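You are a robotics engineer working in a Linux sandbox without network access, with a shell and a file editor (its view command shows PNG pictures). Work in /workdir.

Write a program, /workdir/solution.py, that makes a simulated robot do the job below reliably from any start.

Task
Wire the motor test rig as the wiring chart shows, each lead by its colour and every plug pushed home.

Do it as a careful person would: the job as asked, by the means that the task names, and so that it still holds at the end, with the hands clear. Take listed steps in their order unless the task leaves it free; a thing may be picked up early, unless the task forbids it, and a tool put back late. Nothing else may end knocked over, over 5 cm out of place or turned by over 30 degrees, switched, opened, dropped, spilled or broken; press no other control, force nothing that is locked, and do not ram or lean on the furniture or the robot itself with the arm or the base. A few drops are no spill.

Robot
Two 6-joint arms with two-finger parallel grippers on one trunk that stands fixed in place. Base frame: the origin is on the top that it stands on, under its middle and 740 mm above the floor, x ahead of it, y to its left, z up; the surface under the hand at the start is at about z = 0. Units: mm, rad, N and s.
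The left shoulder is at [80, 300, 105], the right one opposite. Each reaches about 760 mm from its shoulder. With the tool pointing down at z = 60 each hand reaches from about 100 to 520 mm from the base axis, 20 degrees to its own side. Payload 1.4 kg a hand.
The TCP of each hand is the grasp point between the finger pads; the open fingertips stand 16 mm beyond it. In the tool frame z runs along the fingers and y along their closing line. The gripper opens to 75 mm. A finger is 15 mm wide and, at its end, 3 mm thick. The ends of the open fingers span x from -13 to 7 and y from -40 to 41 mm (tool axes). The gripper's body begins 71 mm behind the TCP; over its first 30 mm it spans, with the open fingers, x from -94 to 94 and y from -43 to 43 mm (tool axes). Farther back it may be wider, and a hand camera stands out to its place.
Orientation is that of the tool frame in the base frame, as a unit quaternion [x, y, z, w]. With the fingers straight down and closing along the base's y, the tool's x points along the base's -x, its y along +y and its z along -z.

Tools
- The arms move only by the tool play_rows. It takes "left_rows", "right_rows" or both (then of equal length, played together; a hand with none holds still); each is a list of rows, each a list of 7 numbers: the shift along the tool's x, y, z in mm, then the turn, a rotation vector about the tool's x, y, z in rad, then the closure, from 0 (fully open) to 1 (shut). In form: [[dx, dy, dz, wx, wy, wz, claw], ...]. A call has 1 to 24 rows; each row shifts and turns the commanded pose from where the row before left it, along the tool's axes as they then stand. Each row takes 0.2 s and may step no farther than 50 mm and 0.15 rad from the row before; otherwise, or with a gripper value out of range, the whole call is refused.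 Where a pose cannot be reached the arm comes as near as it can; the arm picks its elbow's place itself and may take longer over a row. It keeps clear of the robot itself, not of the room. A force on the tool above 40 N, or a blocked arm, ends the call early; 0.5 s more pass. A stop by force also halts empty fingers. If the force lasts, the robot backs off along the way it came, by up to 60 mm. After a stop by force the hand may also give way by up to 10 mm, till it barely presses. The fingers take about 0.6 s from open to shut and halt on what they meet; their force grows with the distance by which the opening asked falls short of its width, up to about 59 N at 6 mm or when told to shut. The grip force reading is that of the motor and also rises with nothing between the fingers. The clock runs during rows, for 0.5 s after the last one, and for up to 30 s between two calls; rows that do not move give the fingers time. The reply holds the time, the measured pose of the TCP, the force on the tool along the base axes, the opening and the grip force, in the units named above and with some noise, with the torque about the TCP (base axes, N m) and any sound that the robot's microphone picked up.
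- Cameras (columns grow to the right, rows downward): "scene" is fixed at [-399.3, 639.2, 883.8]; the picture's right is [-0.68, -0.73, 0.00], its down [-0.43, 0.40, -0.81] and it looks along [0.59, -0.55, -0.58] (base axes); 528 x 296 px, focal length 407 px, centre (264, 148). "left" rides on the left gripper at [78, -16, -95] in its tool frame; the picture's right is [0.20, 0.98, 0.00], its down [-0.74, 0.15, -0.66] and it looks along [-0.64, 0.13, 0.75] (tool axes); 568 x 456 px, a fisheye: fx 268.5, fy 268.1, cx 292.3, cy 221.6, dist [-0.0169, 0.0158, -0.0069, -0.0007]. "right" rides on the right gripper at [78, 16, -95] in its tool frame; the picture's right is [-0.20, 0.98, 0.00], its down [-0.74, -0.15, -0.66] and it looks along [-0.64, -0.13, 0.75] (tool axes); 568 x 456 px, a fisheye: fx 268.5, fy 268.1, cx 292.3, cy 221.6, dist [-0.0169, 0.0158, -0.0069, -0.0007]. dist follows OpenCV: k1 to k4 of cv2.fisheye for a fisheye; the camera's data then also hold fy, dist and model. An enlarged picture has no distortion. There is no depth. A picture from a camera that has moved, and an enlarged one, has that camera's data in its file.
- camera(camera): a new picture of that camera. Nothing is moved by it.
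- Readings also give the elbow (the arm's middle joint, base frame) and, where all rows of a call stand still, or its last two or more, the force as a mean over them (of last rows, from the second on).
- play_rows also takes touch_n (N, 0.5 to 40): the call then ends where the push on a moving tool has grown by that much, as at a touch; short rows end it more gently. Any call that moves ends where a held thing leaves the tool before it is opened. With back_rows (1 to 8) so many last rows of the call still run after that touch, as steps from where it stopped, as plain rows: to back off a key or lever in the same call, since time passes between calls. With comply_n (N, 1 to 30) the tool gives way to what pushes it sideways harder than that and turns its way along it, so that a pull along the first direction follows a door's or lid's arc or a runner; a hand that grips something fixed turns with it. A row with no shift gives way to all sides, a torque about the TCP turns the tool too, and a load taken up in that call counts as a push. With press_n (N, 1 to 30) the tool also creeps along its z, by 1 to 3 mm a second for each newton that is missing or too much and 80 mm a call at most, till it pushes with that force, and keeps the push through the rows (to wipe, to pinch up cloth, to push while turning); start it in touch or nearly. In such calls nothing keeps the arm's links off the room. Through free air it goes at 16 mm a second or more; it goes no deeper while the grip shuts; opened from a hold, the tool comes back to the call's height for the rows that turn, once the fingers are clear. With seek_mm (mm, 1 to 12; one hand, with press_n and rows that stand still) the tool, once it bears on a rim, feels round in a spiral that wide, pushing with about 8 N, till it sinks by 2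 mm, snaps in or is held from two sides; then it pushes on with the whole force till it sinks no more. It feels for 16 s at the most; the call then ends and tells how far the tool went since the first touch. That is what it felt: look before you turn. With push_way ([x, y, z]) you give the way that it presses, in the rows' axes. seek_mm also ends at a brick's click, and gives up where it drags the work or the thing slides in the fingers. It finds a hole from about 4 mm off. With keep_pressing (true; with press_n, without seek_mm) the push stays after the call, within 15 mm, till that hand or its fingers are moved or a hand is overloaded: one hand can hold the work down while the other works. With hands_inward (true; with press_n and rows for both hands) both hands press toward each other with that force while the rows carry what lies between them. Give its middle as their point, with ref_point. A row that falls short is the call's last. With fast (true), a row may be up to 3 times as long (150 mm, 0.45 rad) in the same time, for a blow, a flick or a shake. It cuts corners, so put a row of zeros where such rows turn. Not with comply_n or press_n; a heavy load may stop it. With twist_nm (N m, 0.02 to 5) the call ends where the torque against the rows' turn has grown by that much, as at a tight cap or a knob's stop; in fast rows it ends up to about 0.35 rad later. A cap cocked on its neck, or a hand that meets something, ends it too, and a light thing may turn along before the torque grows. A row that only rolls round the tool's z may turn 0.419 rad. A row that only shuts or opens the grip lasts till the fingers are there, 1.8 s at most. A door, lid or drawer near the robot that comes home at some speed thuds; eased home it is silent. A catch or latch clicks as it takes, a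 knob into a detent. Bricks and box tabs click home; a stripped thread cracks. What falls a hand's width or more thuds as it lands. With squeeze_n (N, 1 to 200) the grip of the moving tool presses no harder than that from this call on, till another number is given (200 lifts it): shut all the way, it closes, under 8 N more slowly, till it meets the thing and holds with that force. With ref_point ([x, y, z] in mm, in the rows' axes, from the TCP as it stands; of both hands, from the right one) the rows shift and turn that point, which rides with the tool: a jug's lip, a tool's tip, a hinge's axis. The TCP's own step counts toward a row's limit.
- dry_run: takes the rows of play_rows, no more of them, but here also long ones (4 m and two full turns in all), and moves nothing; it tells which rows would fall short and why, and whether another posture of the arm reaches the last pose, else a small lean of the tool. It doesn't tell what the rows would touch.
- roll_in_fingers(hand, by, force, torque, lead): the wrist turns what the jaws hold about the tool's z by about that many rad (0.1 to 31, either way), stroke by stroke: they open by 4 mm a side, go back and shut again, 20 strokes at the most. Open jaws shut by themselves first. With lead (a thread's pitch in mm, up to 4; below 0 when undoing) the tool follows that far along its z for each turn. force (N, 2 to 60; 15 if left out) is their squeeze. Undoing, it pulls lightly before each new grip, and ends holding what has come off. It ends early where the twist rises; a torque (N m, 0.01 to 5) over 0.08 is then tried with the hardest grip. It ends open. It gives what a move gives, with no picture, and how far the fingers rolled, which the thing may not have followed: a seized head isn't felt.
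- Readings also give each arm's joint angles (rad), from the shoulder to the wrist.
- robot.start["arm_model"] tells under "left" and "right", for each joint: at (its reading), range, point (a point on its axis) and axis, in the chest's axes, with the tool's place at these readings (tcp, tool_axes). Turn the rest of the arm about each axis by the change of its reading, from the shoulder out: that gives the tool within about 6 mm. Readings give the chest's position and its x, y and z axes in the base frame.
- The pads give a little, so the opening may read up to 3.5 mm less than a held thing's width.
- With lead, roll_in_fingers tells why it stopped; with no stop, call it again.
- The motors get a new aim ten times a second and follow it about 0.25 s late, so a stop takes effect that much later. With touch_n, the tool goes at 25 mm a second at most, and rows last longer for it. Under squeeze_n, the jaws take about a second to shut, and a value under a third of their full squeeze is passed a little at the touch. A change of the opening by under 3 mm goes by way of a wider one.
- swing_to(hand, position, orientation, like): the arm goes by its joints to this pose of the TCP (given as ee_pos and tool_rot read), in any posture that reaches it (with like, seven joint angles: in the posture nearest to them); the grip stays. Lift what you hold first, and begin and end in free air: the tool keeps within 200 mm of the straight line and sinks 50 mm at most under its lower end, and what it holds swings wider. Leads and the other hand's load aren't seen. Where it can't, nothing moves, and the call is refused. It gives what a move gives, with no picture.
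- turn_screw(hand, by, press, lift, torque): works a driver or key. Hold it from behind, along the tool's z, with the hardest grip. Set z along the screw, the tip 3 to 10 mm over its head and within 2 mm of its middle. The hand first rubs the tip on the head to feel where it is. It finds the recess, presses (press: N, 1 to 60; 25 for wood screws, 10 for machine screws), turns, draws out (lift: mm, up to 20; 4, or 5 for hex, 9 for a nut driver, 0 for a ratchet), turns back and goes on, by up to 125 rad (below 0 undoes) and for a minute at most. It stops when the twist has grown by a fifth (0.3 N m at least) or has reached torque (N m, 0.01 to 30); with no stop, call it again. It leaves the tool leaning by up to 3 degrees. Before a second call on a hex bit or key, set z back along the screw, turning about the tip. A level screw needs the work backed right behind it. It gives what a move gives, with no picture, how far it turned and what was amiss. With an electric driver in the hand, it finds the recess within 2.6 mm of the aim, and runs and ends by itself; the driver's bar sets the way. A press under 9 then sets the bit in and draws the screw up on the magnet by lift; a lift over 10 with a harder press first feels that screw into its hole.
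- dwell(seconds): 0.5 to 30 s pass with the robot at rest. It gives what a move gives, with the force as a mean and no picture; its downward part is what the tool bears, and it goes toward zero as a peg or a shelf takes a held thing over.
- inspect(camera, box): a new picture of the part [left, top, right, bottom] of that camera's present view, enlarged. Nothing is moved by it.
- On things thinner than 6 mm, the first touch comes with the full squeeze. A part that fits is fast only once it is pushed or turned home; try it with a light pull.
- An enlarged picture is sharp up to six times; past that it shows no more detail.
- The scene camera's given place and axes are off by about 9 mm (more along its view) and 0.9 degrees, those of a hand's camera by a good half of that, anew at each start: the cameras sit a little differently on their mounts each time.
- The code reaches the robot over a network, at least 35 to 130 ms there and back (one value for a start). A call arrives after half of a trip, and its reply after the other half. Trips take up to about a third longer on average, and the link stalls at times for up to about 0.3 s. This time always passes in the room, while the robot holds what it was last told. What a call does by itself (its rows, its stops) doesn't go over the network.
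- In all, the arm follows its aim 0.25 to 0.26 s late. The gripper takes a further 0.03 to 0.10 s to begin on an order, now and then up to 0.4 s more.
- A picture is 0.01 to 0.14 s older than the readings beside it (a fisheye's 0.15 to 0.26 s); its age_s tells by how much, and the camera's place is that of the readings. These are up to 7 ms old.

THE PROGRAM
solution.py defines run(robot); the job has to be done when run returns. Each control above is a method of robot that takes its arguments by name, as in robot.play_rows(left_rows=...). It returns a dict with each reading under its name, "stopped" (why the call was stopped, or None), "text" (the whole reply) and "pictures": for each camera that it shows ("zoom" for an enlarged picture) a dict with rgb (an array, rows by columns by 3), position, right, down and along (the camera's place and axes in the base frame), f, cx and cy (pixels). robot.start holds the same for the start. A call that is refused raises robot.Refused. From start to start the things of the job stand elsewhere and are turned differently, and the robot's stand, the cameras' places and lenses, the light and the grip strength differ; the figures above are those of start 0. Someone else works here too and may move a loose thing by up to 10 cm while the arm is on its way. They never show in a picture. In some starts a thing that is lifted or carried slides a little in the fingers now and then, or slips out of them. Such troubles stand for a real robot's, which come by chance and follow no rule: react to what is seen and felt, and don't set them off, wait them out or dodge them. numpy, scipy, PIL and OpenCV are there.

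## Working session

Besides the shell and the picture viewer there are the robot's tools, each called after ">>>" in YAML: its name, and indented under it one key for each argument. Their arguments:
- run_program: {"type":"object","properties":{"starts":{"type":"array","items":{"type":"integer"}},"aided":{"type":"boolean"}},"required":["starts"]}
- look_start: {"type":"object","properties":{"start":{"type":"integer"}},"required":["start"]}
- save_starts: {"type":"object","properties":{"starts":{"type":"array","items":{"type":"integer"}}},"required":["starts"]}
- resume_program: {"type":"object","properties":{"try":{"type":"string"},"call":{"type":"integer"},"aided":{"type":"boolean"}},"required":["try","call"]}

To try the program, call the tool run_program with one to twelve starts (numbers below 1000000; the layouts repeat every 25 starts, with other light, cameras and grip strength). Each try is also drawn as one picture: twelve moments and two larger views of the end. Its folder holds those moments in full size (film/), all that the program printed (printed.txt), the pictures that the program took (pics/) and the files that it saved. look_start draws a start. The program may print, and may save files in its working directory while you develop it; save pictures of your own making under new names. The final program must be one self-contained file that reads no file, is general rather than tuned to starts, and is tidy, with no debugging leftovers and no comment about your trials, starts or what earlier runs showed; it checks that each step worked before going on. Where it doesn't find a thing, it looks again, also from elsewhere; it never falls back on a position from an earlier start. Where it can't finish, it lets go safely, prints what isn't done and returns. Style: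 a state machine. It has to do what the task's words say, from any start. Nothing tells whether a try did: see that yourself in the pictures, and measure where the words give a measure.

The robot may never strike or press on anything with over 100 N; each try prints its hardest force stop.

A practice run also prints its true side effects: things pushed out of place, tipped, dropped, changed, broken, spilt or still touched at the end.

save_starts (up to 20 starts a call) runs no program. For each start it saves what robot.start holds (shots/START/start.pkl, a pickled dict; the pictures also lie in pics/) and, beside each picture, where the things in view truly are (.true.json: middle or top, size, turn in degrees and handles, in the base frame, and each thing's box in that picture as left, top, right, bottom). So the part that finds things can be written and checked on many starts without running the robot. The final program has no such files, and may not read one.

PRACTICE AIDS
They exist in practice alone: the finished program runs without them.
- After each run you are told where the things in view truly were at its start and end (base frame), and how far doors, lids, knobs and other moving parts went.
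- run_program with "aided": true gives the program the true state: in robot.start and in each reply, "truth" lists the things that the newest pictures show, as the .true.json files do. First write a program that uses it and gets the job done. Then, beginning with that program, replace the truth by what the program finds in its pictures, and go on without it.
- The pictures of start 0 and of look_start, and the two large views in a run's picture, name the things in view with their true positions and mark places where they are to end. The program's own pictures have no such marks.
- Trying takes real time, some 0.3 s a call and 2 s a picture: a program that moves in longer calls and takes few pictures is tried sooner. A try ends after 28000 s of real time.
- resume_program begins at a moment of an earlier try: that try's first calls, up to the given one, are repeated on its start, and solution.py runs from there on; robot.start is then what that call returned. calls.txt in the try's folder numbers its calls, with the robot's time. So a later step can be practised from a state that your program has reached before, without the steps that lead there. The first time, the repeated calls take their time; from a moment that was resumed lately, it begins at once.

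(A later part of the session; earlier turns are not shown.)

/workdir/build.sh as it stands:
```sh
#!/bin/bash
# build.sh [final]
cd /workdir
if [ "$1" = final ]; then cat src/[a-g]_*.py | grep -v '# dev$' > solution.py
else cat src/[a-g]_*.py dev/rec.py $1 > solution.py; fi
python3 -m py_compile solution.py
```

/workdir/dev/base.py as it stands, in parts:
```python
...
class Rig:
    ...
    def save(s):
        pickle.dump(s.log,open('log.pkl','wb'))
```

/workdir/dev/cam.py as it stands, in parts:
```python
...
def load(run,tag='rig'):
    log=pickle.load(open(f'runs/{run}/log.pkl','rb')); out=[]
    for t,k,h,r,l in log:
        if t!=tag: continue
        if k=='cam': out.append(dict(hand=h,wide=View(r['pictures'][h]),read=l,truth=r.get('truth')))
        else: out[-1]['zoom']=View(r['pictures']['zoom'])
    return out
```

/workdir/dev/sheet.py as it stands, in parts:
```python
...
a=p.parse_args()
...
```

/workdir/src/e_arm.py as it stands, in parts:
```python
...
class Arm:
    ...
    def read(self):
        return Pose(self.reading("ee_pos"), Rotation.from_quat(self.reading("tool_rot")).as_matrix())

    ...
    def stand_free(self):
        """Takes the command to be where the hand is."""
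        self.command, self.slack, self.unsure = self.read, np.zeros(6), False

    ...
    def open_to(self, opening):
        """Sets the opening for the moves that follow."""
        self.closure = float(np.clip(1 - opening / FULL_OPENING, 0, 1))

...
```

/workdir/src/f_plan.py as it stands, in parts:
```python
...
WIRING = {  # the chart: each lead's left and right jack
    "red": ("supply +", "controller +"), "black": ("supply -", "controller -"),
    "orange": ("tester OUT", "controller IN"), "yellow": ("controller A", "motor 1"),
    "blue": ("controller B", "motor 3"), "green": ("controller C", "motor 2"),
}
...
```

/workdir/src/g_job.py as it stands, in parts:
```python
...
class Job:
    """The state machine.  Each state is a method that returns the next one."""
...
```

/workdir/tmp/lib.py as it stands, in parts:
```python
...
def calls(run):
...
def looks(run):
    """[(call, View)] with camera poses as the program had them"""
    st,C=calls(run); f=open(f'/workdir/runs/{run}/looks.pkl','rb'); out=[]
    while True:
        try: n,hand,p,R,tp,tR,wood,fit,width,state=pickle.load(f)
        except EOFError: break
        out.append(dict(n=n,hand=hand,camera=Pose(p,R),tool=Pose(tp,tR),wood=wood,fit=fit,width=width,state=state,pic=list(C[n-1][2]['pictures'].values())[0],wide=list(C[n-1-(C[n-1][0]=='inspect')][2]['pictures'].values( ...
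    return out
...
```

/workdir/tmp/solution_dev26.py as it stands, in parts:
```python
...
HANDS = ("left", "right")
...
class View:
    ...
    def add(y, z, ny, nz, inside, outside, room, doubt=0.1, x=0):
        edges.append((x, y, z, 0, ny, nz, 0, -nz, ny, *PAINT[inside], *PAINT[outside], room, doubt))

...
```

>>> run_program:
  starts: [96,0,8,19]
  aided: false

```text
start 96: the program ran to its end; ended at 343 s after 261 calls; force stops 0; side effects: none; picture: runs/026_start96/film.png
truly, at the start (base frame, mm): red lead middle [209.0, 157.0, 3.0]; red plug middle [332.0, 134.0, 6.0], turned -115.0 degrees; red plug middle [307.0, 79.0, 6.0], turned -115.0 degrees; black lead middle [274.0, 283.0, 3.0]; black plug middle [398.0, 270.0, 6.0], turned -113.0 degrees; black plug middle [374.0, 215.0, 6.0], turned -113.0 degrees; orange lead middle [284.0, -13.0, 3.0]; orange plug middle [368.0, 22.0, 6.0], turned -86.0 degrees; orange plug middle [372.0, -38.0, 6.0], turned -86.0 degrees; yellow lead middle [259.0, -317.0, 3.0]; yellow plug middle [373.0, -330.0, 6.0], turned -112.0 degrees; yellow plug middle [350.0, -386.0, 6.0], turned -112.0 degrees; blue lead middle [252.0, -142.0, 3.0]; blue plug middle [372.0, -112.0, 6.0], turned -82.0 degrees; blue plug middle [360.0, -154.0, 6.0], turned -79.0 degrees; green lead middle [295.0, -235.0, 3.0]
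truly, at the end (base frame, mm): red lead middle [210.0, 157.0, 3.0]; red plug middle [332.0, 134.0, 6.0], turned -115.0 degrees; red plug middle [307.0, 79.0, 6.0], turned -114.0 degrees; black lead middle [274.0, 283.0, 3.0]; black plug middle [398.0, 270.0, 6.0], turned -113.0 degrees; black plug middle [374.0, 215.0, 6.0], turned -113.0 degrees; orange lead middle [347.0, 73.0, 29.0]; orange plug middle [430.0, 117.0, 46.0], turned -90.0 degrees; orange plug middle [430.0, 27.0, 46.0], turned -90.0 degrees; yellow lead middle [259.0, -317.0, 3.0]; yellow plug middle [373.0, -330.0, 6.0], turned -112.0 degrees; yellow plug middle [350.0, -386.0, 6.0], turned -112.0 degrees; blue lead middle [252.0, -142.0, 3.0]; blue plug middle [372.0, -112.0, 6.0], turned -82.0 degrees; blue plug middle [360.0, -154.0, 6.0], turned -79.0 degrees; green lead middle [295.0, -235.0, 3.0]
['controller IN', 'tester OUT'] 2

start 0: the program ran to its end; ended at 497 s after 369 calls; force stops 0; side effects: none; picture: runs/026_start0/film.png
truly, at the start (base frame, mm): red lead middle [291.0, 144.0, 4.0]; red plug middle [415.0, 137.0, 6.0], turned -107.0 degrees; red plug middle [396.0, 80.0, 6.0], turned -109.0 degrees; black lead middle [224.0, 207.0, 3.0]; black plug middle [335.0, 275.0, 6.0], turned -69.0 degrees; black plug middle [341.0, 216.0, 6.0], turned -70.0 degrees; orange lead middle [252.0, -19.0, 4.0]; orange plug middle [327.0, 34.0, 6.0], turned -74.0 degrees; orange plug middle [343.0, -24.0, 6.0], turned -76.0 degrees; yellow lead middle [247.0, -370.0, 4.0]; yellow plug middle [355.0, -356.0, 6.0], turned -96.0 degrees; yellow plug middle [357.0, -408.0, 6.0], turned -98.0 degrees; blue lead middle [244.0, -95.0, 5.0]; blue plug middle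 [359.0, -104.0, 6.0], turned -107.0 degrees; blue plug middle [348.0, -161.0, 6.0], turned -109.0 degrees; green lead middle [260.0, -315.0, 3.0]
truly, at the end (base frame, mm): red lead middle [291.0, 144.0, 4.0]; red plug middle [415.0, 137.0, 6.0], turned -107.0 degrees; red plug middle [396.0, 80.0, 6.0], turned -108.0 degrees; black lead middle [224.0, 207.0, 3.0]; black plug middle [335.0, 275.0, 6.0], turned -69.0 degrees; black plug middle [341.0, 216.0, 6.0], turned -70.0 degrees; orange lead middle [349.0, 74.0, 24.0]; orange plug middle [430.0, 117.0, 46.0], turned -90.0 degrees; orange plug middle [430.0, 27.0, 46.0], turned -90.0 degrees; yellow lead middle [247.0, -370.0, 4.0]; yellow plug middle [355.0, -356.0, 6.0], turned -96.0 degrees; yellow plug middle [357.0, -408.0, 6.0], turned -98.0 degrees; blue lead middle [314.0, -13.0, 4.0]; blue plug middle [382.0, -101.0, 6.0], turned -161.0 degrees; blue plug middle [338.0, -137.0, 6.0], turned -154.0 degrees; green lead middle [260.0, -315.0, 3.0]
['controller IN', 'tester OUT'] 2

start 8: the program ran to its end; ended at 448 s after 324 calls; force stops 0; side effects: none; picture: runs/026_start8/film.png
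truly, at the start (base frame, mm): red lead middle [224.0, 123.0, 3.0]; red plug middle [347.0, 102.0, 6.0], turned -115.0 degrees; red plug middle [321.0, 47.0, 6.0], turned -115.0 degrees; black lead middle [253.0, 200.0, 3.0]; black plug middle [377.0, 203.0, 6.0], turned -101.0 degrees; black plug middle [365.0, 144.0, 6.0], turned -101.0 degrees; orange lead middle [294.0, -60.0, 3.0]; orange plug middle [381.0, -30.0, 6.0], turned -90.0 degrees; orange plug middle [380.0, -90.0, 6.0], turned -90.0 degrees; yellow lead middle [289.0, -435.0, 3.0]; yellow plug middle [382.0, -368.0, 6.0], turned -70.0 degrees; yellow plug middle [403.0, -425.0, 6.0], turned -70.0 degrees; blue lead middle [292.0, -186.0, 3.0]; blue plug middle [400.0, -133.0, 6.0], turned -79.0 degrees; blue plug middle [409.0, -193.0, 6.0], turned -78.0 degrees; green lead middle [205.0, -235.0, 4.0]
truly, at the end (base frame, mm): red lead middle [224.0, 123.0, 3.0]; red plug middle [347.0, 102.0, 6.0], turned -115.0 degrees; red plug middle [321.0, 47.0, 6.0], turned -116.0 degrees; black lead middle [253.0, 200.0, 3.0]; black plug middle [377.0, 203.0, 6.0], turned -101.0 degrees; black plug middle [365.0, 144.0, 6.0], turned -101.0 degrees; orange lead middle [348.0, 23.0, 28.0]; orange plug middle [430.0, 67.0, 46.0], turned -90.0 degrees; orange plug middle [430.0, -23.0, 46.0], turned -90.0 degrees; yellow lead middle [289.0, -435.0, 3.0]; yellow plug middle [382.0, -368.0, 6.0], turned -70.0 degrees; yellow plug middle [403.0, -425.0, 6.0], turned -70.0 degrees; blue lead middle [292.0, -186.0, 3.0]; blue plug middle [400.0, -133.0, 6.0], turned -79.0 degrees; blue plug middle [409.0, -193.0, 6.0], turned -78.0 degrees; green lead middle [205.0, -235.0, 4.0]
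['controller IN', 'tester OUT'] 2

start 19: the program ran to its end; ended at 405 s after 316 calls; force stops 0; side effects: none; picture: runs/026_start19/film.png
truly, at the start (base frame, mm): red lead middle [173.0, 35.0, 3.0]; red plug middle [295.0, 60.0, 6.0], turned -93.0 degrees; red plug middle [292.0, 0.0, 6.0], turned -93.0 degrees; black lead middle [257.0, 105.0, 3.0]; black plug middle [381.0, 119.0, 6.0], turned -98.0 degrees; black plug middle [373.0, 60.0, 6.0], turned -98.0 degrees; orange lead middle [244.0, -67.0, 3.0]; orange plug middle [330.0, -35.0, 6.0], turned -89.0 degrees; orange plug middle [331.0, -95.0, 6.0], turned -89.0 degrees; yellow lead middle [267.0, -380.0, 3.0]; yellow plug middle [381.0, -379.0, 6.0], turned -100.0 degrees; yellow plug middle [366.0, -437.0, 6.0], turned -105.0 degrees; blue lead middle [244.0, -197.0, 3.0]; blue plug middle [344.0, -131.0, 6.0], turned -71.0 degrees; blue plug middle [363.0, -188.0, 6.0], turned -71.0 degrees; green lead middle [211.0, -252.0, 5.0]
truly, at the end (base frame, mm): red lead middle [173.0, 35.0, 3.0]; red plug middle [295.0, 60.0, 6.0], turned -93.0 degrees; red plug middle [292.0, -1.0, 6.0], turned -94.0 degrees; black lead middle [257.0, 105.0, 3.0]; black plug middle [381.0, 119.0, 6.0], turned -98.0 degrees; black plug middle [373.0, 60.0, 6.0], turned -98.0 degrees; orange lead middle [347.0, 23.0, 30.0]; orange plug middle [430.0, 67.0, 46.0], turned -90.0 degrees; orange plug middle [430.0, -23.0, 46.0], turned -90.0 degrees; yellow lead middle [267.0, -380.0, 3.0]; yellow plug middle [381.0, -379.0, 6.0], turned -100.0 degrees; yellow plug middle [366.0, -437.0, 6.0], turned -105.0 degrees; blue lead middle [244.0, -197.0, 3.0]; blue plug middle [344.0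, -131.0, 6.0], turned -71.0 degrees; blue plug middle [363.0, -188.0, 6.0], turned -71.0 degrees; green lead middle [211.0, -252.0, 5.0]
['controller IN', 'tester OUT'] 2
```

```bash
cd /workdir; python3 dev/att.py 026_start96 026_start0 026_start8 026_start19 | cut -c1-170; for s in 96 0 8 19; do grep -A3 "STATE turn_over" runs/026_start$s/notes.txt | grep -v turn_over | cut -c1-110 | grep "spot\|look_again"; done
```

```text
== 026_start96
  32 l ora N    (-60,-282,6) h3 s-1 0.9 w0*@-19  W11.0 set_down ->(-105,-300) let_go  
  56 l ora N    (-66,-224,8) h0 s-3 0.9 w0*@-18  W10.7 set_down ->(-55,-150) let_go  
  80 l ora N    (-98,-311,6) h-45 s0 0.9 w1*@-19  W11.0 set_down ->(-80,-230) let_go  
 104 l ora N    (-83,-234,8) h-12 s-4 0.9 w0*@-18  W10.7 set_down ->(-105,-280) let_go  
 128 l ora tOUT (-74,-163,7) h16 s-5 0.9 w0@-18  W10.7 turn_over ->(-98,-195)  
 157 l ora tOUT (-85,-223,8) h-17 s-4 0.9 w0@-18  W10.7 push release gap0.6 0.8 
 198 l ora cIN  (-103,-280,6) h-60 s0 0.9 w2@-19  W11.0 turn_over ->(-83,-183)  
 227 l ora cIN  (-29,-187,6) h-13 s0 0.9 w1@-19  W10.7 push release gap0.4 0.8 
== 026_start0
  32 l ora N    (-89,-267,6) h14 s-1 0.8 w0*@-19  W10.9 set_down ->(-130,-360) let_go  
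  59 r ora N    (-128,-365,8) h-21 s-3 0.9 w2*@-18  W10.7 set_down ->(-105,-290) let_go  
  86 l ora N    (-107,-212,6) h20 s-2 0.9 w0*@-19  W11.1 set_down ->(-80,-190) let_go  
 110 l ora N    (-91,-297,8) h-13 s-4 0.9 w1*@-18  W10.7 set_down ->(-155,-330) let_go  
 134 l ora N    (-104,-209,8) h9 s-1 0.9 w0*@-19  W10.9 set_down ->(-80,-120) let_go  
 158 l ora N    (-79,-115,6) h18 s0 0.9 w0*@-19  W10.9 set_down ->(-105,-120) let_go  
 182 l ora N    (-106,-113,6) h22 s-1 0.9 w0*@-19  W10.9 set_down ->(-55,-130) let_go  
 206 l ora N    (-56,-130,6) h8 s0 0.9 w0*@-19  W10.9 set_down ->(-105,-110) let_go  
 230 l ora tOUT (-105,-104,6) h21 s-1 0.9 w1@-19  W10.9 turn_over ->(-104,-205)  
 259 l ora tOUT (-93,-233,9) h-20 s-6 0.9 w0@-18  W10.7 push release gap0.2 0.8 
 302 l ora cIN  (-150,-313,9) h-75 s-3 0.9 w0@-18  W10.7 turn_over ->(-137,-319)  
 331 l ora cIN  (-106,-325,6) h-71 s0 0.9 w2@-19  W10.9 push release gap0.4 0.8 
== 026_start8
  35 r ora N    (-53,-286,8) h-1 s-3 0.9 w0*@-18  W10.9 set_down ->(-105,-300) let_go  
  59 r ora N    (-52,-227,6) h-5 s0 0.8 w0*@-19  W10.9 set_down ->(-55,-130) let_go  
  83 r ora N    (-97,-304,6) h-50 s0 0.9 w1*@-19  W10.9 set_down ->(-80,-220) let_go  
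 107 r ora N    (-79,-222,6) h-7 s0 0.7 w0*@-19  W10.9 set_down ->(-105,-270) let_go  
 131 r ora cIN  (-106,-280,6) h-27 s0 0.8 w0@-19  W10.9 turn_over ->(-114,-216)  
 160 r ora N    (-88,-173,6) h42 s0 0.8 w1*@-19  W10.9 set_down ->(-55,-130) let_go  
 184 r ora cIN  (-57,-198,6) h-5 s0 0.9 w0@-19  W10.9 push release gap0.1 0.8 
 224 l ora tOUT (-52,-127,6) h28 s-1 0.9 w0@-19  W10.9 turn_over ->(-140,-274)  
 253 l ora tOUT (-110,-293,8) h-98 s-14 0.9 w15@-18  W0.0 give_up_grasp let_go  
 275 l ora tOUT (-126,-289,8) h-106 s-16 0.9 w17@-17  W10.9 nofit push nofit push release gap0.2 0.8 
== 026_start19
  32 l ora N    (-101,-231,6) h1 s-1 0.9 w0*@-19  W10.8 set_down ->(-80,-170) let_go  
  56 l ora N    (-83,-170,8) h2 s-3 0.9 w0*@-18  W10.8 set_down ->(-55,-200) let_go  
  80 l ora N    (-54,-203,6) h-10 s0 0.9 w0*@-19  W10.8 set_down ->(-80,-170) let_go  
 104 l ora N    (-81,-172,6) h1 s0 0.9 w0*@-19  W10.8 set_down ->(-80,-210) let_go  
 128 l ora N    (-83,-213,7) h-3 s-4 0.9 w0*@-18  W10.8 set_down ->(-80,-170) let_go  
 152 l ora N    (-81,-170,8) h2 s-3 0.9 w0*@-18  W10.8 set_down ->(-80,-210) let_go  
 176 l ora tOUT (-80,-211,7) h-3 s-3 0.9 w0@-18  W10.8 turn_over ->(-123,-215)  
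 205 l ora tOUT (-106,-236,8) h-11 s-3 0.9 w0@-18  W10.8 push release gap0.2 0.8 
 247 l ora cIN  (-105,-280,6) h-48 s0 0.9 w1@-19  W10.8 turn_over ->(-140,-234)  
 276 l ora cIN  (-113,-246,6) h-65 s-1 0.9 w0@-19  W10.8 push release gap0.1 0.8 
141 183s l spot 9.8 [ -98.35 -194.98   27.  ] -1 [ 0.26 -0.85 -0.45] 
150 194s l STATE look_again orange tester OUT 
211 274s l spot 10.5 [ -83.39 -182.57   27.  ] 1 [ 0.75  0.49 -0.45] 
220 284s l STATE look_again orange controller IN 
243 332s l spot 15.4 [-103.58 -205.32   27.  ] -1 [ 0.53 -0.71 -0.45] 
252 341s l STATE look_again orange tester OUT 
315 422s l spot 33.4 [-137.18 -318.94   27.  ] 1 [ 0.87  0.2  -0.45] 
324 432s l STATE look_again orange controller IN 
144 189s r spot 13.2 [-114.5  -215.76   27.  ] -1 [ 0.88  0.11 -0.45] 
153 200s r STATE look_again orange controller IN 
237 322s l spot 19.0 [-139.5  -274.24   27.  ] 1 [ 0.88 -0.11 -0.45] 
246 333s l STATE look_again orange tester OUT 
189 242s l spot 16.9 [-123.35 -214.98   27.  ] -1 [ 0.26 -0.85 -0.45] 
198 251s l STATE look_again orange tester OUT 
260 329s l spot 25.3 [-139.5  -234.24   27.  ] 1 [ 0.88 -0.11 -0.45] 
269 339s l STATE look_again orange controller IN 
```

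```bash
cd /workdir && i=0; for a in "96 146 150 162 216 220 232" "0 248 252 264 320 324 336" "8 149 153 165 242 246 258" "19 194 198 210 265 269 281"; do set -- $a; s=$1; shift; python3 dev/sheet.py 026_start$s $@ -k zoom -c 6 -w 255 -o tmp/a$i.png; i=$((i+1)); done; python3 -c "
from PIL import Image; import numpy as np
Image.fromarray(np.vstack([np.array(Image.open(f'/workdir/tmp/a{i}.png')) for i in range(4)])).save('/workdir/tmp/a.png')"
```

```text
(no output)
```

View /workdir/tmp/a.png

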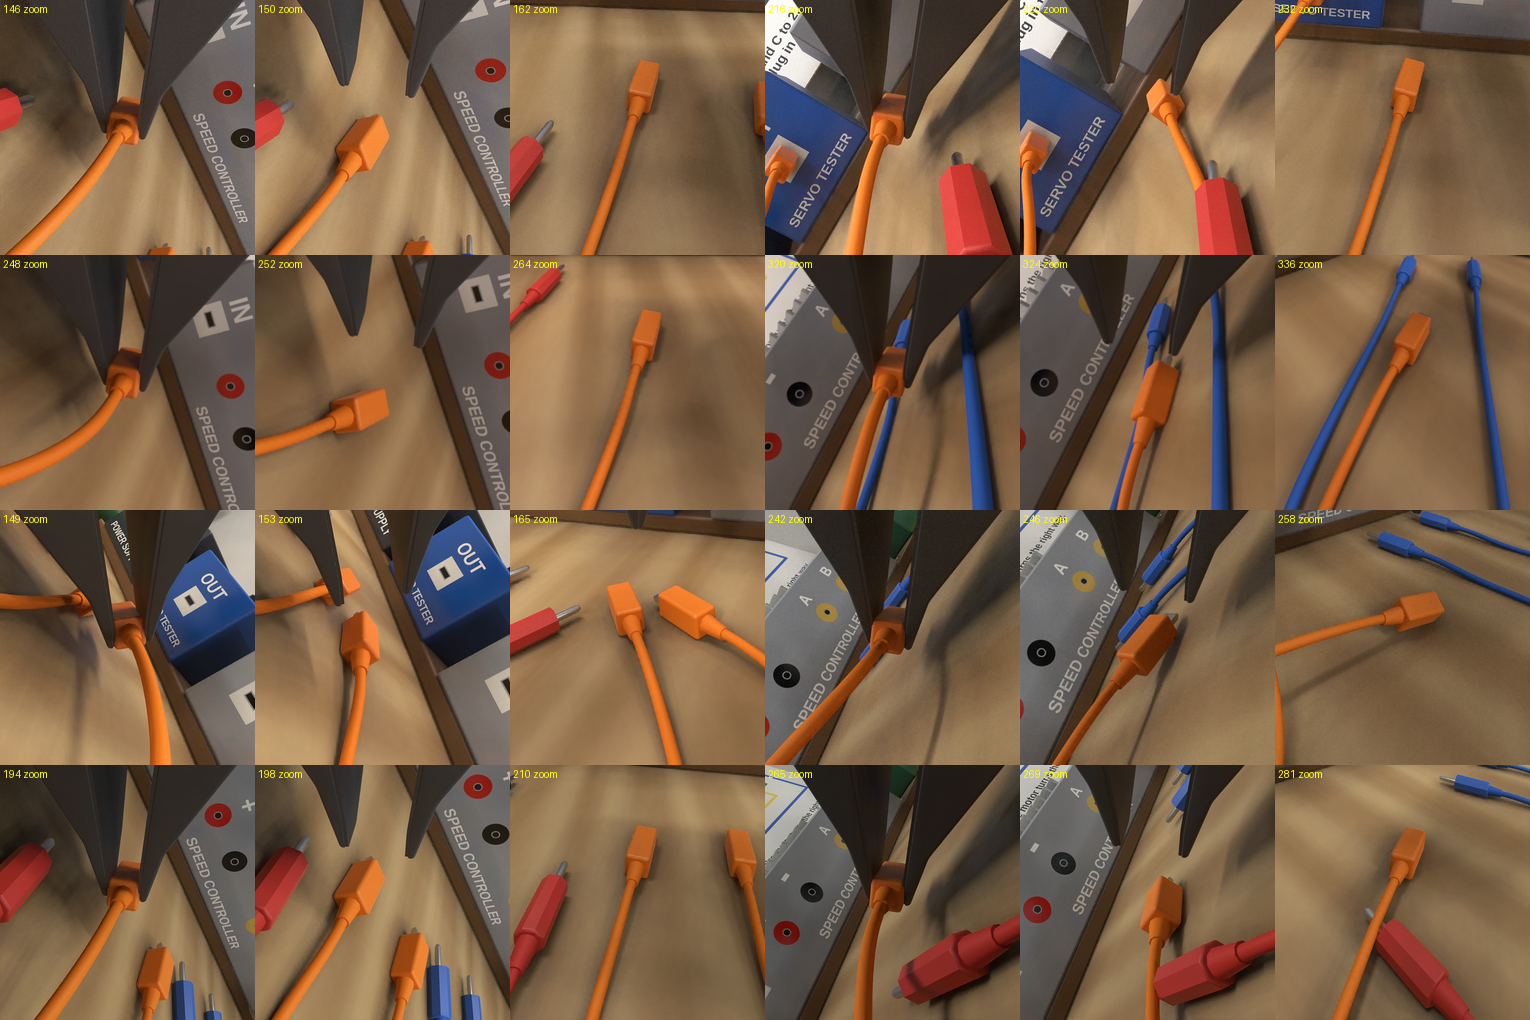

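```bash
cd /workdir && python3 dev/att.py 025_start178 | cut -c1-150 | grep -n " ora \|STOP"; cat > dev/mkresume.py <<'E'
# mkresume.py RUN:CALL ... -> dev/hook_resume.py  (CALL: the last picture of an overview)
exec(open('/workdir/tmp/lib.py').read())
import base64,zlib
data=[]
for arg in sys.argv[1:]:
    run,n=arg.split(':'); n=int(n); st,C=calls(run); L=looks(run)
    for p in st['pictures'].values(): p['rgb']=np.zeros((8,8,3),np.uint8)
    N=[w for w in (l.split() for l in open(f'runs/{run}/notes.txt')) if len(w)>4 and w[0].isdigit() and int(w[0])<=n]
    seated=set()
    for w in N:
        if w[3:5]==['STATE','release']: seated.add(' '.join(w[6:8]))
        if w[3:5]==['STATE','unplug']: seated.discard(' '.join(w[6:8]))
    o=[w for w in N if w[3]=='over'][-1]
    last={h:[l for l in L if l['hand']==h and l['n']<=n][-1] for h in HANDS}
    d=dict(t=C[n-1][2]['t'],start=st,seated=seated,middle=float(o[4]),hand=o[2],state={h:last[h]['state'].tolist() for h in HANDS},wood={h:last[h]['wood'].tolist() for h in HANDS})
    print(arg,d['t'],len(seated),d['middle'],d['hand']); data.append(d)
open('dev/hook_resume.py','w').write('''

# ---- development only: take up an earlier try
import base64, zlib
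_DATA = _pickle.loads(zlib.decompress(base64.b64decode(%r)))
_init = Job.__init__
def init(self, robot):
    now = robot.start; d = min(_DATA, key=lambda d: abs(d["t"] - now["t"])); robot.start = d["start"]
    _init(self, robot)
    for arm in self.arms:
        arm.reply = now; arm.stand_free(); arm.table = np.array(d["wood"][arm.hand], np.float32); arm.model.state = np.array(d["state"][arm.hand])
        arm.model.spread[:18, :18] = np.diag(np.r_[.5, .5, .001, [.002] * 6, [.001] * 3, [.2] * 3, [.001] * 3] ** 2)
    self.arm = self.arms[d["hand"] == "r"]; self.arm.open_to(0)
    self.lost, self.seated, self.stretches = [], set(d["seated"]), [d["middle"]]
    self.survey = self.overview
_look_again = Job.look_again
Job.__init__ = init
Job.look_again = lambda self: None if set(WIRING["orange"]) <= self.seated else _look_again(self)
Job.report = lambda self: print(len(self.seated), self.tries["turn over"])
MOST_STEPS = 130
'''%base64.b64encode(zlib.compress(pickle.dumps(data))).decode())
E
```

```text
10: 384 l ora N    (-92,-242,6) h-10 s0 0.9 w0*@-19  W10.7 set_down ->(-80,-170) let_go  
17: 640 l ora tOUT (-12,-210,6) h-56 s1 0.9 w14cable*@-80  W1.7 set_down ->(-80,-150) let_go  
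18: 664 l ora tOUT (-80,-145,6) h7 s-1 0.9 w0@-19  W10.7 push release gap0.4 0.8 
19: 704 l ora cIN  (-117,-204,6) h-91 s-1 0.8 w14cable*@-40 out15 W1.7 set_down ->(-55,-190) let_go  
20: 728 l ora cIN  (-62,-220,6) h-52 s0 0.9 w0@-19  W10.9 push push push push push push set_down ->(-80,-170) let_go  
21: 846 l ora cIN  (-79,-190,6) h-65 s0 0.6 w1@-19  W0.0 give_up_grasp let_go  
22: 869 l ora cIN  (-92,-200,6) h-92 s0 0.9 w16*@-4  W10.7 set_down ->(-130,-270) let_go  
23: 893 l ora cIN  (-135,-256,6) h-59 s0 0.8 w0@-19  W10.9 push release gap0.1 0.8 
```

```bash
cd /workdir && python3 dev/mkresume.py 025_start96:902 025_start178:728 && ./build.sh dev/hook_resume.py && sed -n '900,903p' runs/025_start96/calls.txt; head -2 runs/025_start96/calls.txt
```

```text
1 1.6 s play_rows
2 3.2 s play_rows
Traceback (most recent call last):
  File "/workdir/dev/mkresume.py", line 15, in <module>
    d=dict(t=C[n-1][2]['t'],start=st,seated=seated,middle=float(o[4]),hand=o[2],state={h:last[h]['state'].tolist() for h in HANDS},wood={h:last[h]['wood'].tolist() for h in HANDS})
             ~~~~~~~~~^^^^^
KeyError: 't'
```

```bash
cd /workdir && sed -n '899,902p' runs/025_start96/calls.txt; sed -n '725,728p' runs/025_start178/calls.txt; python3 dev/mkresume.py 025_start96:901 025_start178:727 && ./build.sh dev/hook_resume.py; python3 - <<'E'
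exec(open('/workdir/tmp/lib.py').read())
st,C=calls('025_start96'); print([k for k in C[900][2]])
E
```

```text
899 1307.0 s play_rows
900 1307.1 s camera
901 1309.3 s play_rows
902 1309.5 s camera
725 1048.7 s play_rows
726 1048.8 s camera
727 1051.0 s play_rows
728 1051.2 s camera
025_start96:901 1309.3 11 -183.6130031331254 l
025_start178:727 1051.0 11 -212.19818312316494 l
['stopped', 'text', 't', 'left_ee_pos', 'left_tool_rot', 'left_contact_force', 'left_ft_torque', 'left_gripper_width', 'left_gripper_force', 'left_joint angles', 'left_elbow', 'right_ee_pos', 'right_tool_rot', 'right_contact_force', 'right_ft_torque', 'right_gripper_width', 'right_gripper_force', 'right_joint angles', 'right_elbow', "left joints allow a turn about the tool's z of", 'chest position', 'chest axes', 'pictures']
```

>>> resume_program:
  try: "025_start96"
  call: 901
  aided: false

```text
start 96: the program ran to its end; ended at 2217 s after 697 calls; force stops 0; side effects: ts orange lead is still touched; picture: runs/027_start96/film.png
truly, at the start (base frame, mm): red lead middle [209.0, 157.0, 3.0]; red plug middle [332.0, 134.0, 6.0], turned -115.0 degrees; red plug middle [307.0, 79.0, 6.0], turned -115.0 degrees; black lead middle [274.0, 283.0, 3.0]; black plug middle [398.0, 270.0, 6.0], turned -113.0 degrees; black plug middle [374.0, 215.0, 6.0], turned -113.0 degrees; orange lead middle [284.0, -13.0, 3.0]; orange plug middle [368.0, 22.0, 6.0], turned -86.0 degrees; orange plug middle [372.0, -38.0, 6.0], turned -86.0 degrees; yellow lead middle [259.0, -317.0, 3.0]; yellow plug middle [373.0, -330.0, 6.0], turned -112.0 degrees; yellow plug middle [350.0, -386.0, 6.0], turned -112.0 degrees; blue lead middle [252.0, -142.0, 3.0]; blue plug middle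 [372.0, -112.0, 6.0], turned -82.0 degrees; blue plug middle [360.0, -154.0, 6.0], turned -79.0 degrees; green lead middle [295.0, -235.0, 3.0]
truly, at the end (base frame, mm): red lead middle [344.0, 116.0, 33.0]; red plug middle [434.0, 245.0, 46.0], turned -90.0 degrees; red plug middle [434.0, -21.0, 46.0], turned -91.0 degrees; black lead middle [361.0, 95.0, 32.0]; black plug middle [434.0, -61.0, 46.0], turned -91.0 degrees; black plug middle [434.0, 205.0, 46.0], turned -90.0 degrees; orange lead middle [228.0, 376.0, 80.0]; orange plug middle [249.0, 430.0, 157.0], turned 120.0 degrees; orange plug middle [293.0, 323.0, 6.0], turned 76.0 degrees; yellow lead middle [340.0, -231.0, 22.0]; yellow plug middle [434.0, -127.0, 46.0], turned -90.0 degrees; yellow plug middle [434.0, -325.0, 46.0], turned -90.0 degrees; blue lead middle [338.0, -285.0, 23.0]; blue plug middle [434.0, -167.0, 46.0], turned -90.0 degrees; blue plug middle [434.0, -405.0, 46.0], turned -90.0 degrees; green lead middle [356.0, -286.0, 29.0]
10 4
```

```bash
cd /workdir; python3 dev/att.py 027_start96 | cut -c1-170; grep "STATE\|spot" runs/027_start96/notes.txt | tail -22 | cut -c1-90; head -3 runs/027_start96/calls.txt; wc -l runs/027_start96/calls.txt; ls runs/027_start96/pics | wc -l; ls -la --time-style=full-iso runs/027_start96 | cut -c30-
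```

```text
== 027_start96
   6 l ora cIN  (-57,-238,8) h-29 s-4 0.9 w2@-15  W10.7 push push push push turn_over ->(-183,-227) <lambda> overview  
  96 l ora cIN  (-110,-227,6) h27 s-1 0.7 w1@-19 out19 W10.7 push push push push turn_over ->(-162,-279) <lambda> overview  
 179 l ora cIN  (-132,-285,9) h-52 s-3 0.9 w4@-18  W15.1 give_up_grasp let_go <lambda> overview  
 199 l ora cIN  (-133,-286,8) h-51 s-4 0.5 w8@-18  W11.0 push push push push turn_over ->(-183,-227) <lambda> overview  
 287 l ora cIN  (-116,-246,6) h4 s-1 0.8 w2@-19 out24 W10.7 push push push push turn_over ->(-183,-33) <lambda> overview  
     384 search
        controller IN [-4.3 0.5] 0.36 186 yaw 2 0.03
        controller IN [-3.7 -1. ] 0.35 92 yaw 0 0.07
     422 search
        controller IN [-4.45 0. ] 0.32 215 yaw 4 0.0
        controller IN [-4.75 0.5 ] 0.31 216 yaw 0 0.0
        controller IN [-4.75 0.5 ] 0.28 213 yaw 2 0.0
 488 l ora cIN  (-159,15,6) h62 s0 0.2   <lambda>  
     493 inspect
        tester OUT [-3.7 1. ] 0.43 132 yaw 0 0.0
        tester OUT [-3.85 0. ] 0.28 150 yaw 0 0.0
     536 search
        controller IN [-4.9 -0.5] 0.3 249 yaw 2 0.0
        controller IN [-5.2 1. ] 0.32 242 yaw 2 0.0
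        controller IN [-7.45 -1. ] 0.31 251 yaw 2 0.08
     571 search
        controller IN [-8.35 -0.5 ] 0.34 252 yaw 2 0.09
        controller IN [-5.95 1. ] 0.29 275 yaw 0 0.0
        controller IN [-4.15 0.5 ] 0.27 250 yaw 0 0.0
     606 search
        controller IN [-7.75 -1. ] 0.35 249 yaw 2 0.09
        controller IN [-4.75 0.5 ] 0.31 259 yaw 0 0.0
        controller IN [-4.45 0.5 ] 0.26 262 yaw 0 0.0
     645 search
        controller IN [-8.2 -0.5] 0.32 244 yaw 0 0.02
        controller IN [-5.05 0.5 ] 0.32 260 yaw 0 0.0
        controller IN [-4.3 0.5] 0.27 264 yaw 0 0.0
     680 search
        controller IN [-4.6 -0.5] 0.3 241 yaw 0 0.0
        controller IN [-5.8 1. ] 0.31 278 yaw 2 0.0
        controller IN [-4.3 0.5] 0.26 259 yaw 0 0.0
536 2018s r STATE search orange motor 3 
545 2026s r STATE overview orange motor 3 
551 2033s r STATE overview orange motor 3 
560 2046s l STATE overview orange motor 3 
571 2062s r STATE choose orange motor 3 
571 2062s r STATE search orange motor 3 
580 2070s r STATE overview orange motor 3 
586 2077s r STATE overview orange motor 3 
595 2089s l STATE overview orange motor 3 
606 2105s r STATE choose orange motor 3 
606 2105s r STATE search orange motor 3 
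615 2113s r STATE overview orange motor 3 
623 2122s r STATE overview orange motor 3 
634 2138s l STATE overview orange motor 3 
645 2154s r STATE choose orange motor 3 
645 2154s r STATE search orange motor 3 
654 2161s r STATE overview orange motor 3 
660 2169s r STATE overview orange motor 3 
669 2182s l STATE overview orange motor 3 
680 2197s r STATE choose orange motor 3 
680 2197s r STATE search orange motor 3 
689 2206s r STATE overview orange motor 3 
1 1.6 s play_rows
2 3.2 s play_rows
3 3.3 s camera
1598 runs/027_start96/calls.txt
564

 4096 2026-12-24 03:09:15.740367796 +0000 .
 4096 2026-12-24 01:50:30.320580009 +0000 ..
43579 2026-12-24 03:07:55.398137273 +0000 calls.pkl
34868 1970-01-01 00:00:00.000000000 +0000 calls.txt
 4096 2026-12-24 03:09:15.648367800 +0000 film
27567 1970-01-01 00:00:00.000000000 +0000 film.png
47445 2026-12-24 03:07:50.048371644 +0000 looks.pkl
29236 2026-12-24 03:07:50.404371628 +0000 notes.txt
20480 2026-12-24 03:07:49.849273314 +0000 pics
    5 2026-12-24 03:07:55.400371404 +0000 printed.txt
12702 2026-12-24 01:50:30.328177294 +0000 solution.py
```

```bash
cd /workdir && cat > tmp/sh2.py <<'E'
import sys,glob,os,pickle
from PIL import Image, ImageDraw
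run=sys.argv[1]; f=open(f'/workdir/runs/{run}/calls.pkl','rb'); pickle.load(f); nums=[]; k=0
while True:
    try: c=pickle.load(f)
    except EOFError: break
    k+=1
    if c[0] in('camera','inspect'): nums.append(k)
files=sorted((f for f in glob.glob(f'/workdir/runs/{run}/pics/*.png')),key=lambda f:int(os.path.basename(f).split('_')[0]))[-len(nums):]
fs=dict(zip(nums,files)); w=300; ims=[]
for n in sys.argv[2:]:
    k=max(k for k in fs if k<=int(n)); im=Image.open(fs[k]).convert('RGB').rotate(180).resize((w,w),Image.LANCZOS); ImageDraw.Draw(im).text((3,3),str(k),fill=(255,255,0)); ims.append(im)
W=Image.new('RGB',(w*5,w*((len(ims)+4)//5)))
for k,i in enumerate(ims): W.paste(i,(k%5*w,k//5*w))
W.save('/workdir/tmp/a.png')
E
grep "spot\|hover\|look_again\|<lambda>" runs/027_start96/notes.txt | head -16 | cut -c1-110; L=$(grep "<lambda>" runs/027_start96/notes.txt | awk '{print $1}' | head -5 | tr '\n' ' '); set -- $L; python3 tmp/sh2.py 027_start96 11 $(($1-4)) $1 96 101 $(($2-4)) $2 179 184 204 $(($4-4)) $4 287 292 $(($5-4)) $5 $(($5+2)) 384 400 422
```

```text
11 1322s l hover [ -57.17 -238.32    7.54] -29 -4 0.7 0.95 147 197 [-1.73  1.05  1.53] 
80 1419s l spot 3.9 [-183.39 -227.43   27.  ] -1 [ 0.75 -0.49 -0.45] 
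89 1429s l STATE <lambda> orange controller IN 
101 1444s l hover [-109.92 -227.24    6.11] 27 -1 0.82 0.72 109 150 [0.46 0.69 0.05] 
163 1535s l spot 4.8 [-162.18 -278.94   27.  ] 1 [ 0.87  0.2  -0.45] 
172 1546s l STATE <lambda> orange controller IN 
184 1561s l hover [-132.3  -284.62    9.18] -52 -3 0.65 0.86 113 129 [ 0.08 -0.14  0.12] 
192 1571s l STATE <lambda> orange controller IN 
204 1589s l hover [-132.88 -285.63    8.44] -51 -4 0.65 0.53 100 120 [ 0.28  0.5  -0.86] 
271 1679s l spot 6.1 [-183.39 -227.43   27.  ] -1 [ 0.75 -0.49 -0.45] 
280 1689s l STATE <lambda> orange controller IN 
292 1703s l hover [-115.8  -246.04    6.12] 4 -1 0.86 0.82 126 122 [0.52 0.69 0.04] 
363 1806s l spot 6.5 [-183.39  -32.57   27.  ] 1 [ 0.75  0.49 -0.45] 
373 1819s l STATE <lambda> orange controller IN 
493 1982s l hover [-158.63   15.01    5.99] 62 0 0.11 0.16 48 43 [ 7.15 -1.02  6.22] 
493 1982s l STATE <lambda> orange controller IN 
```

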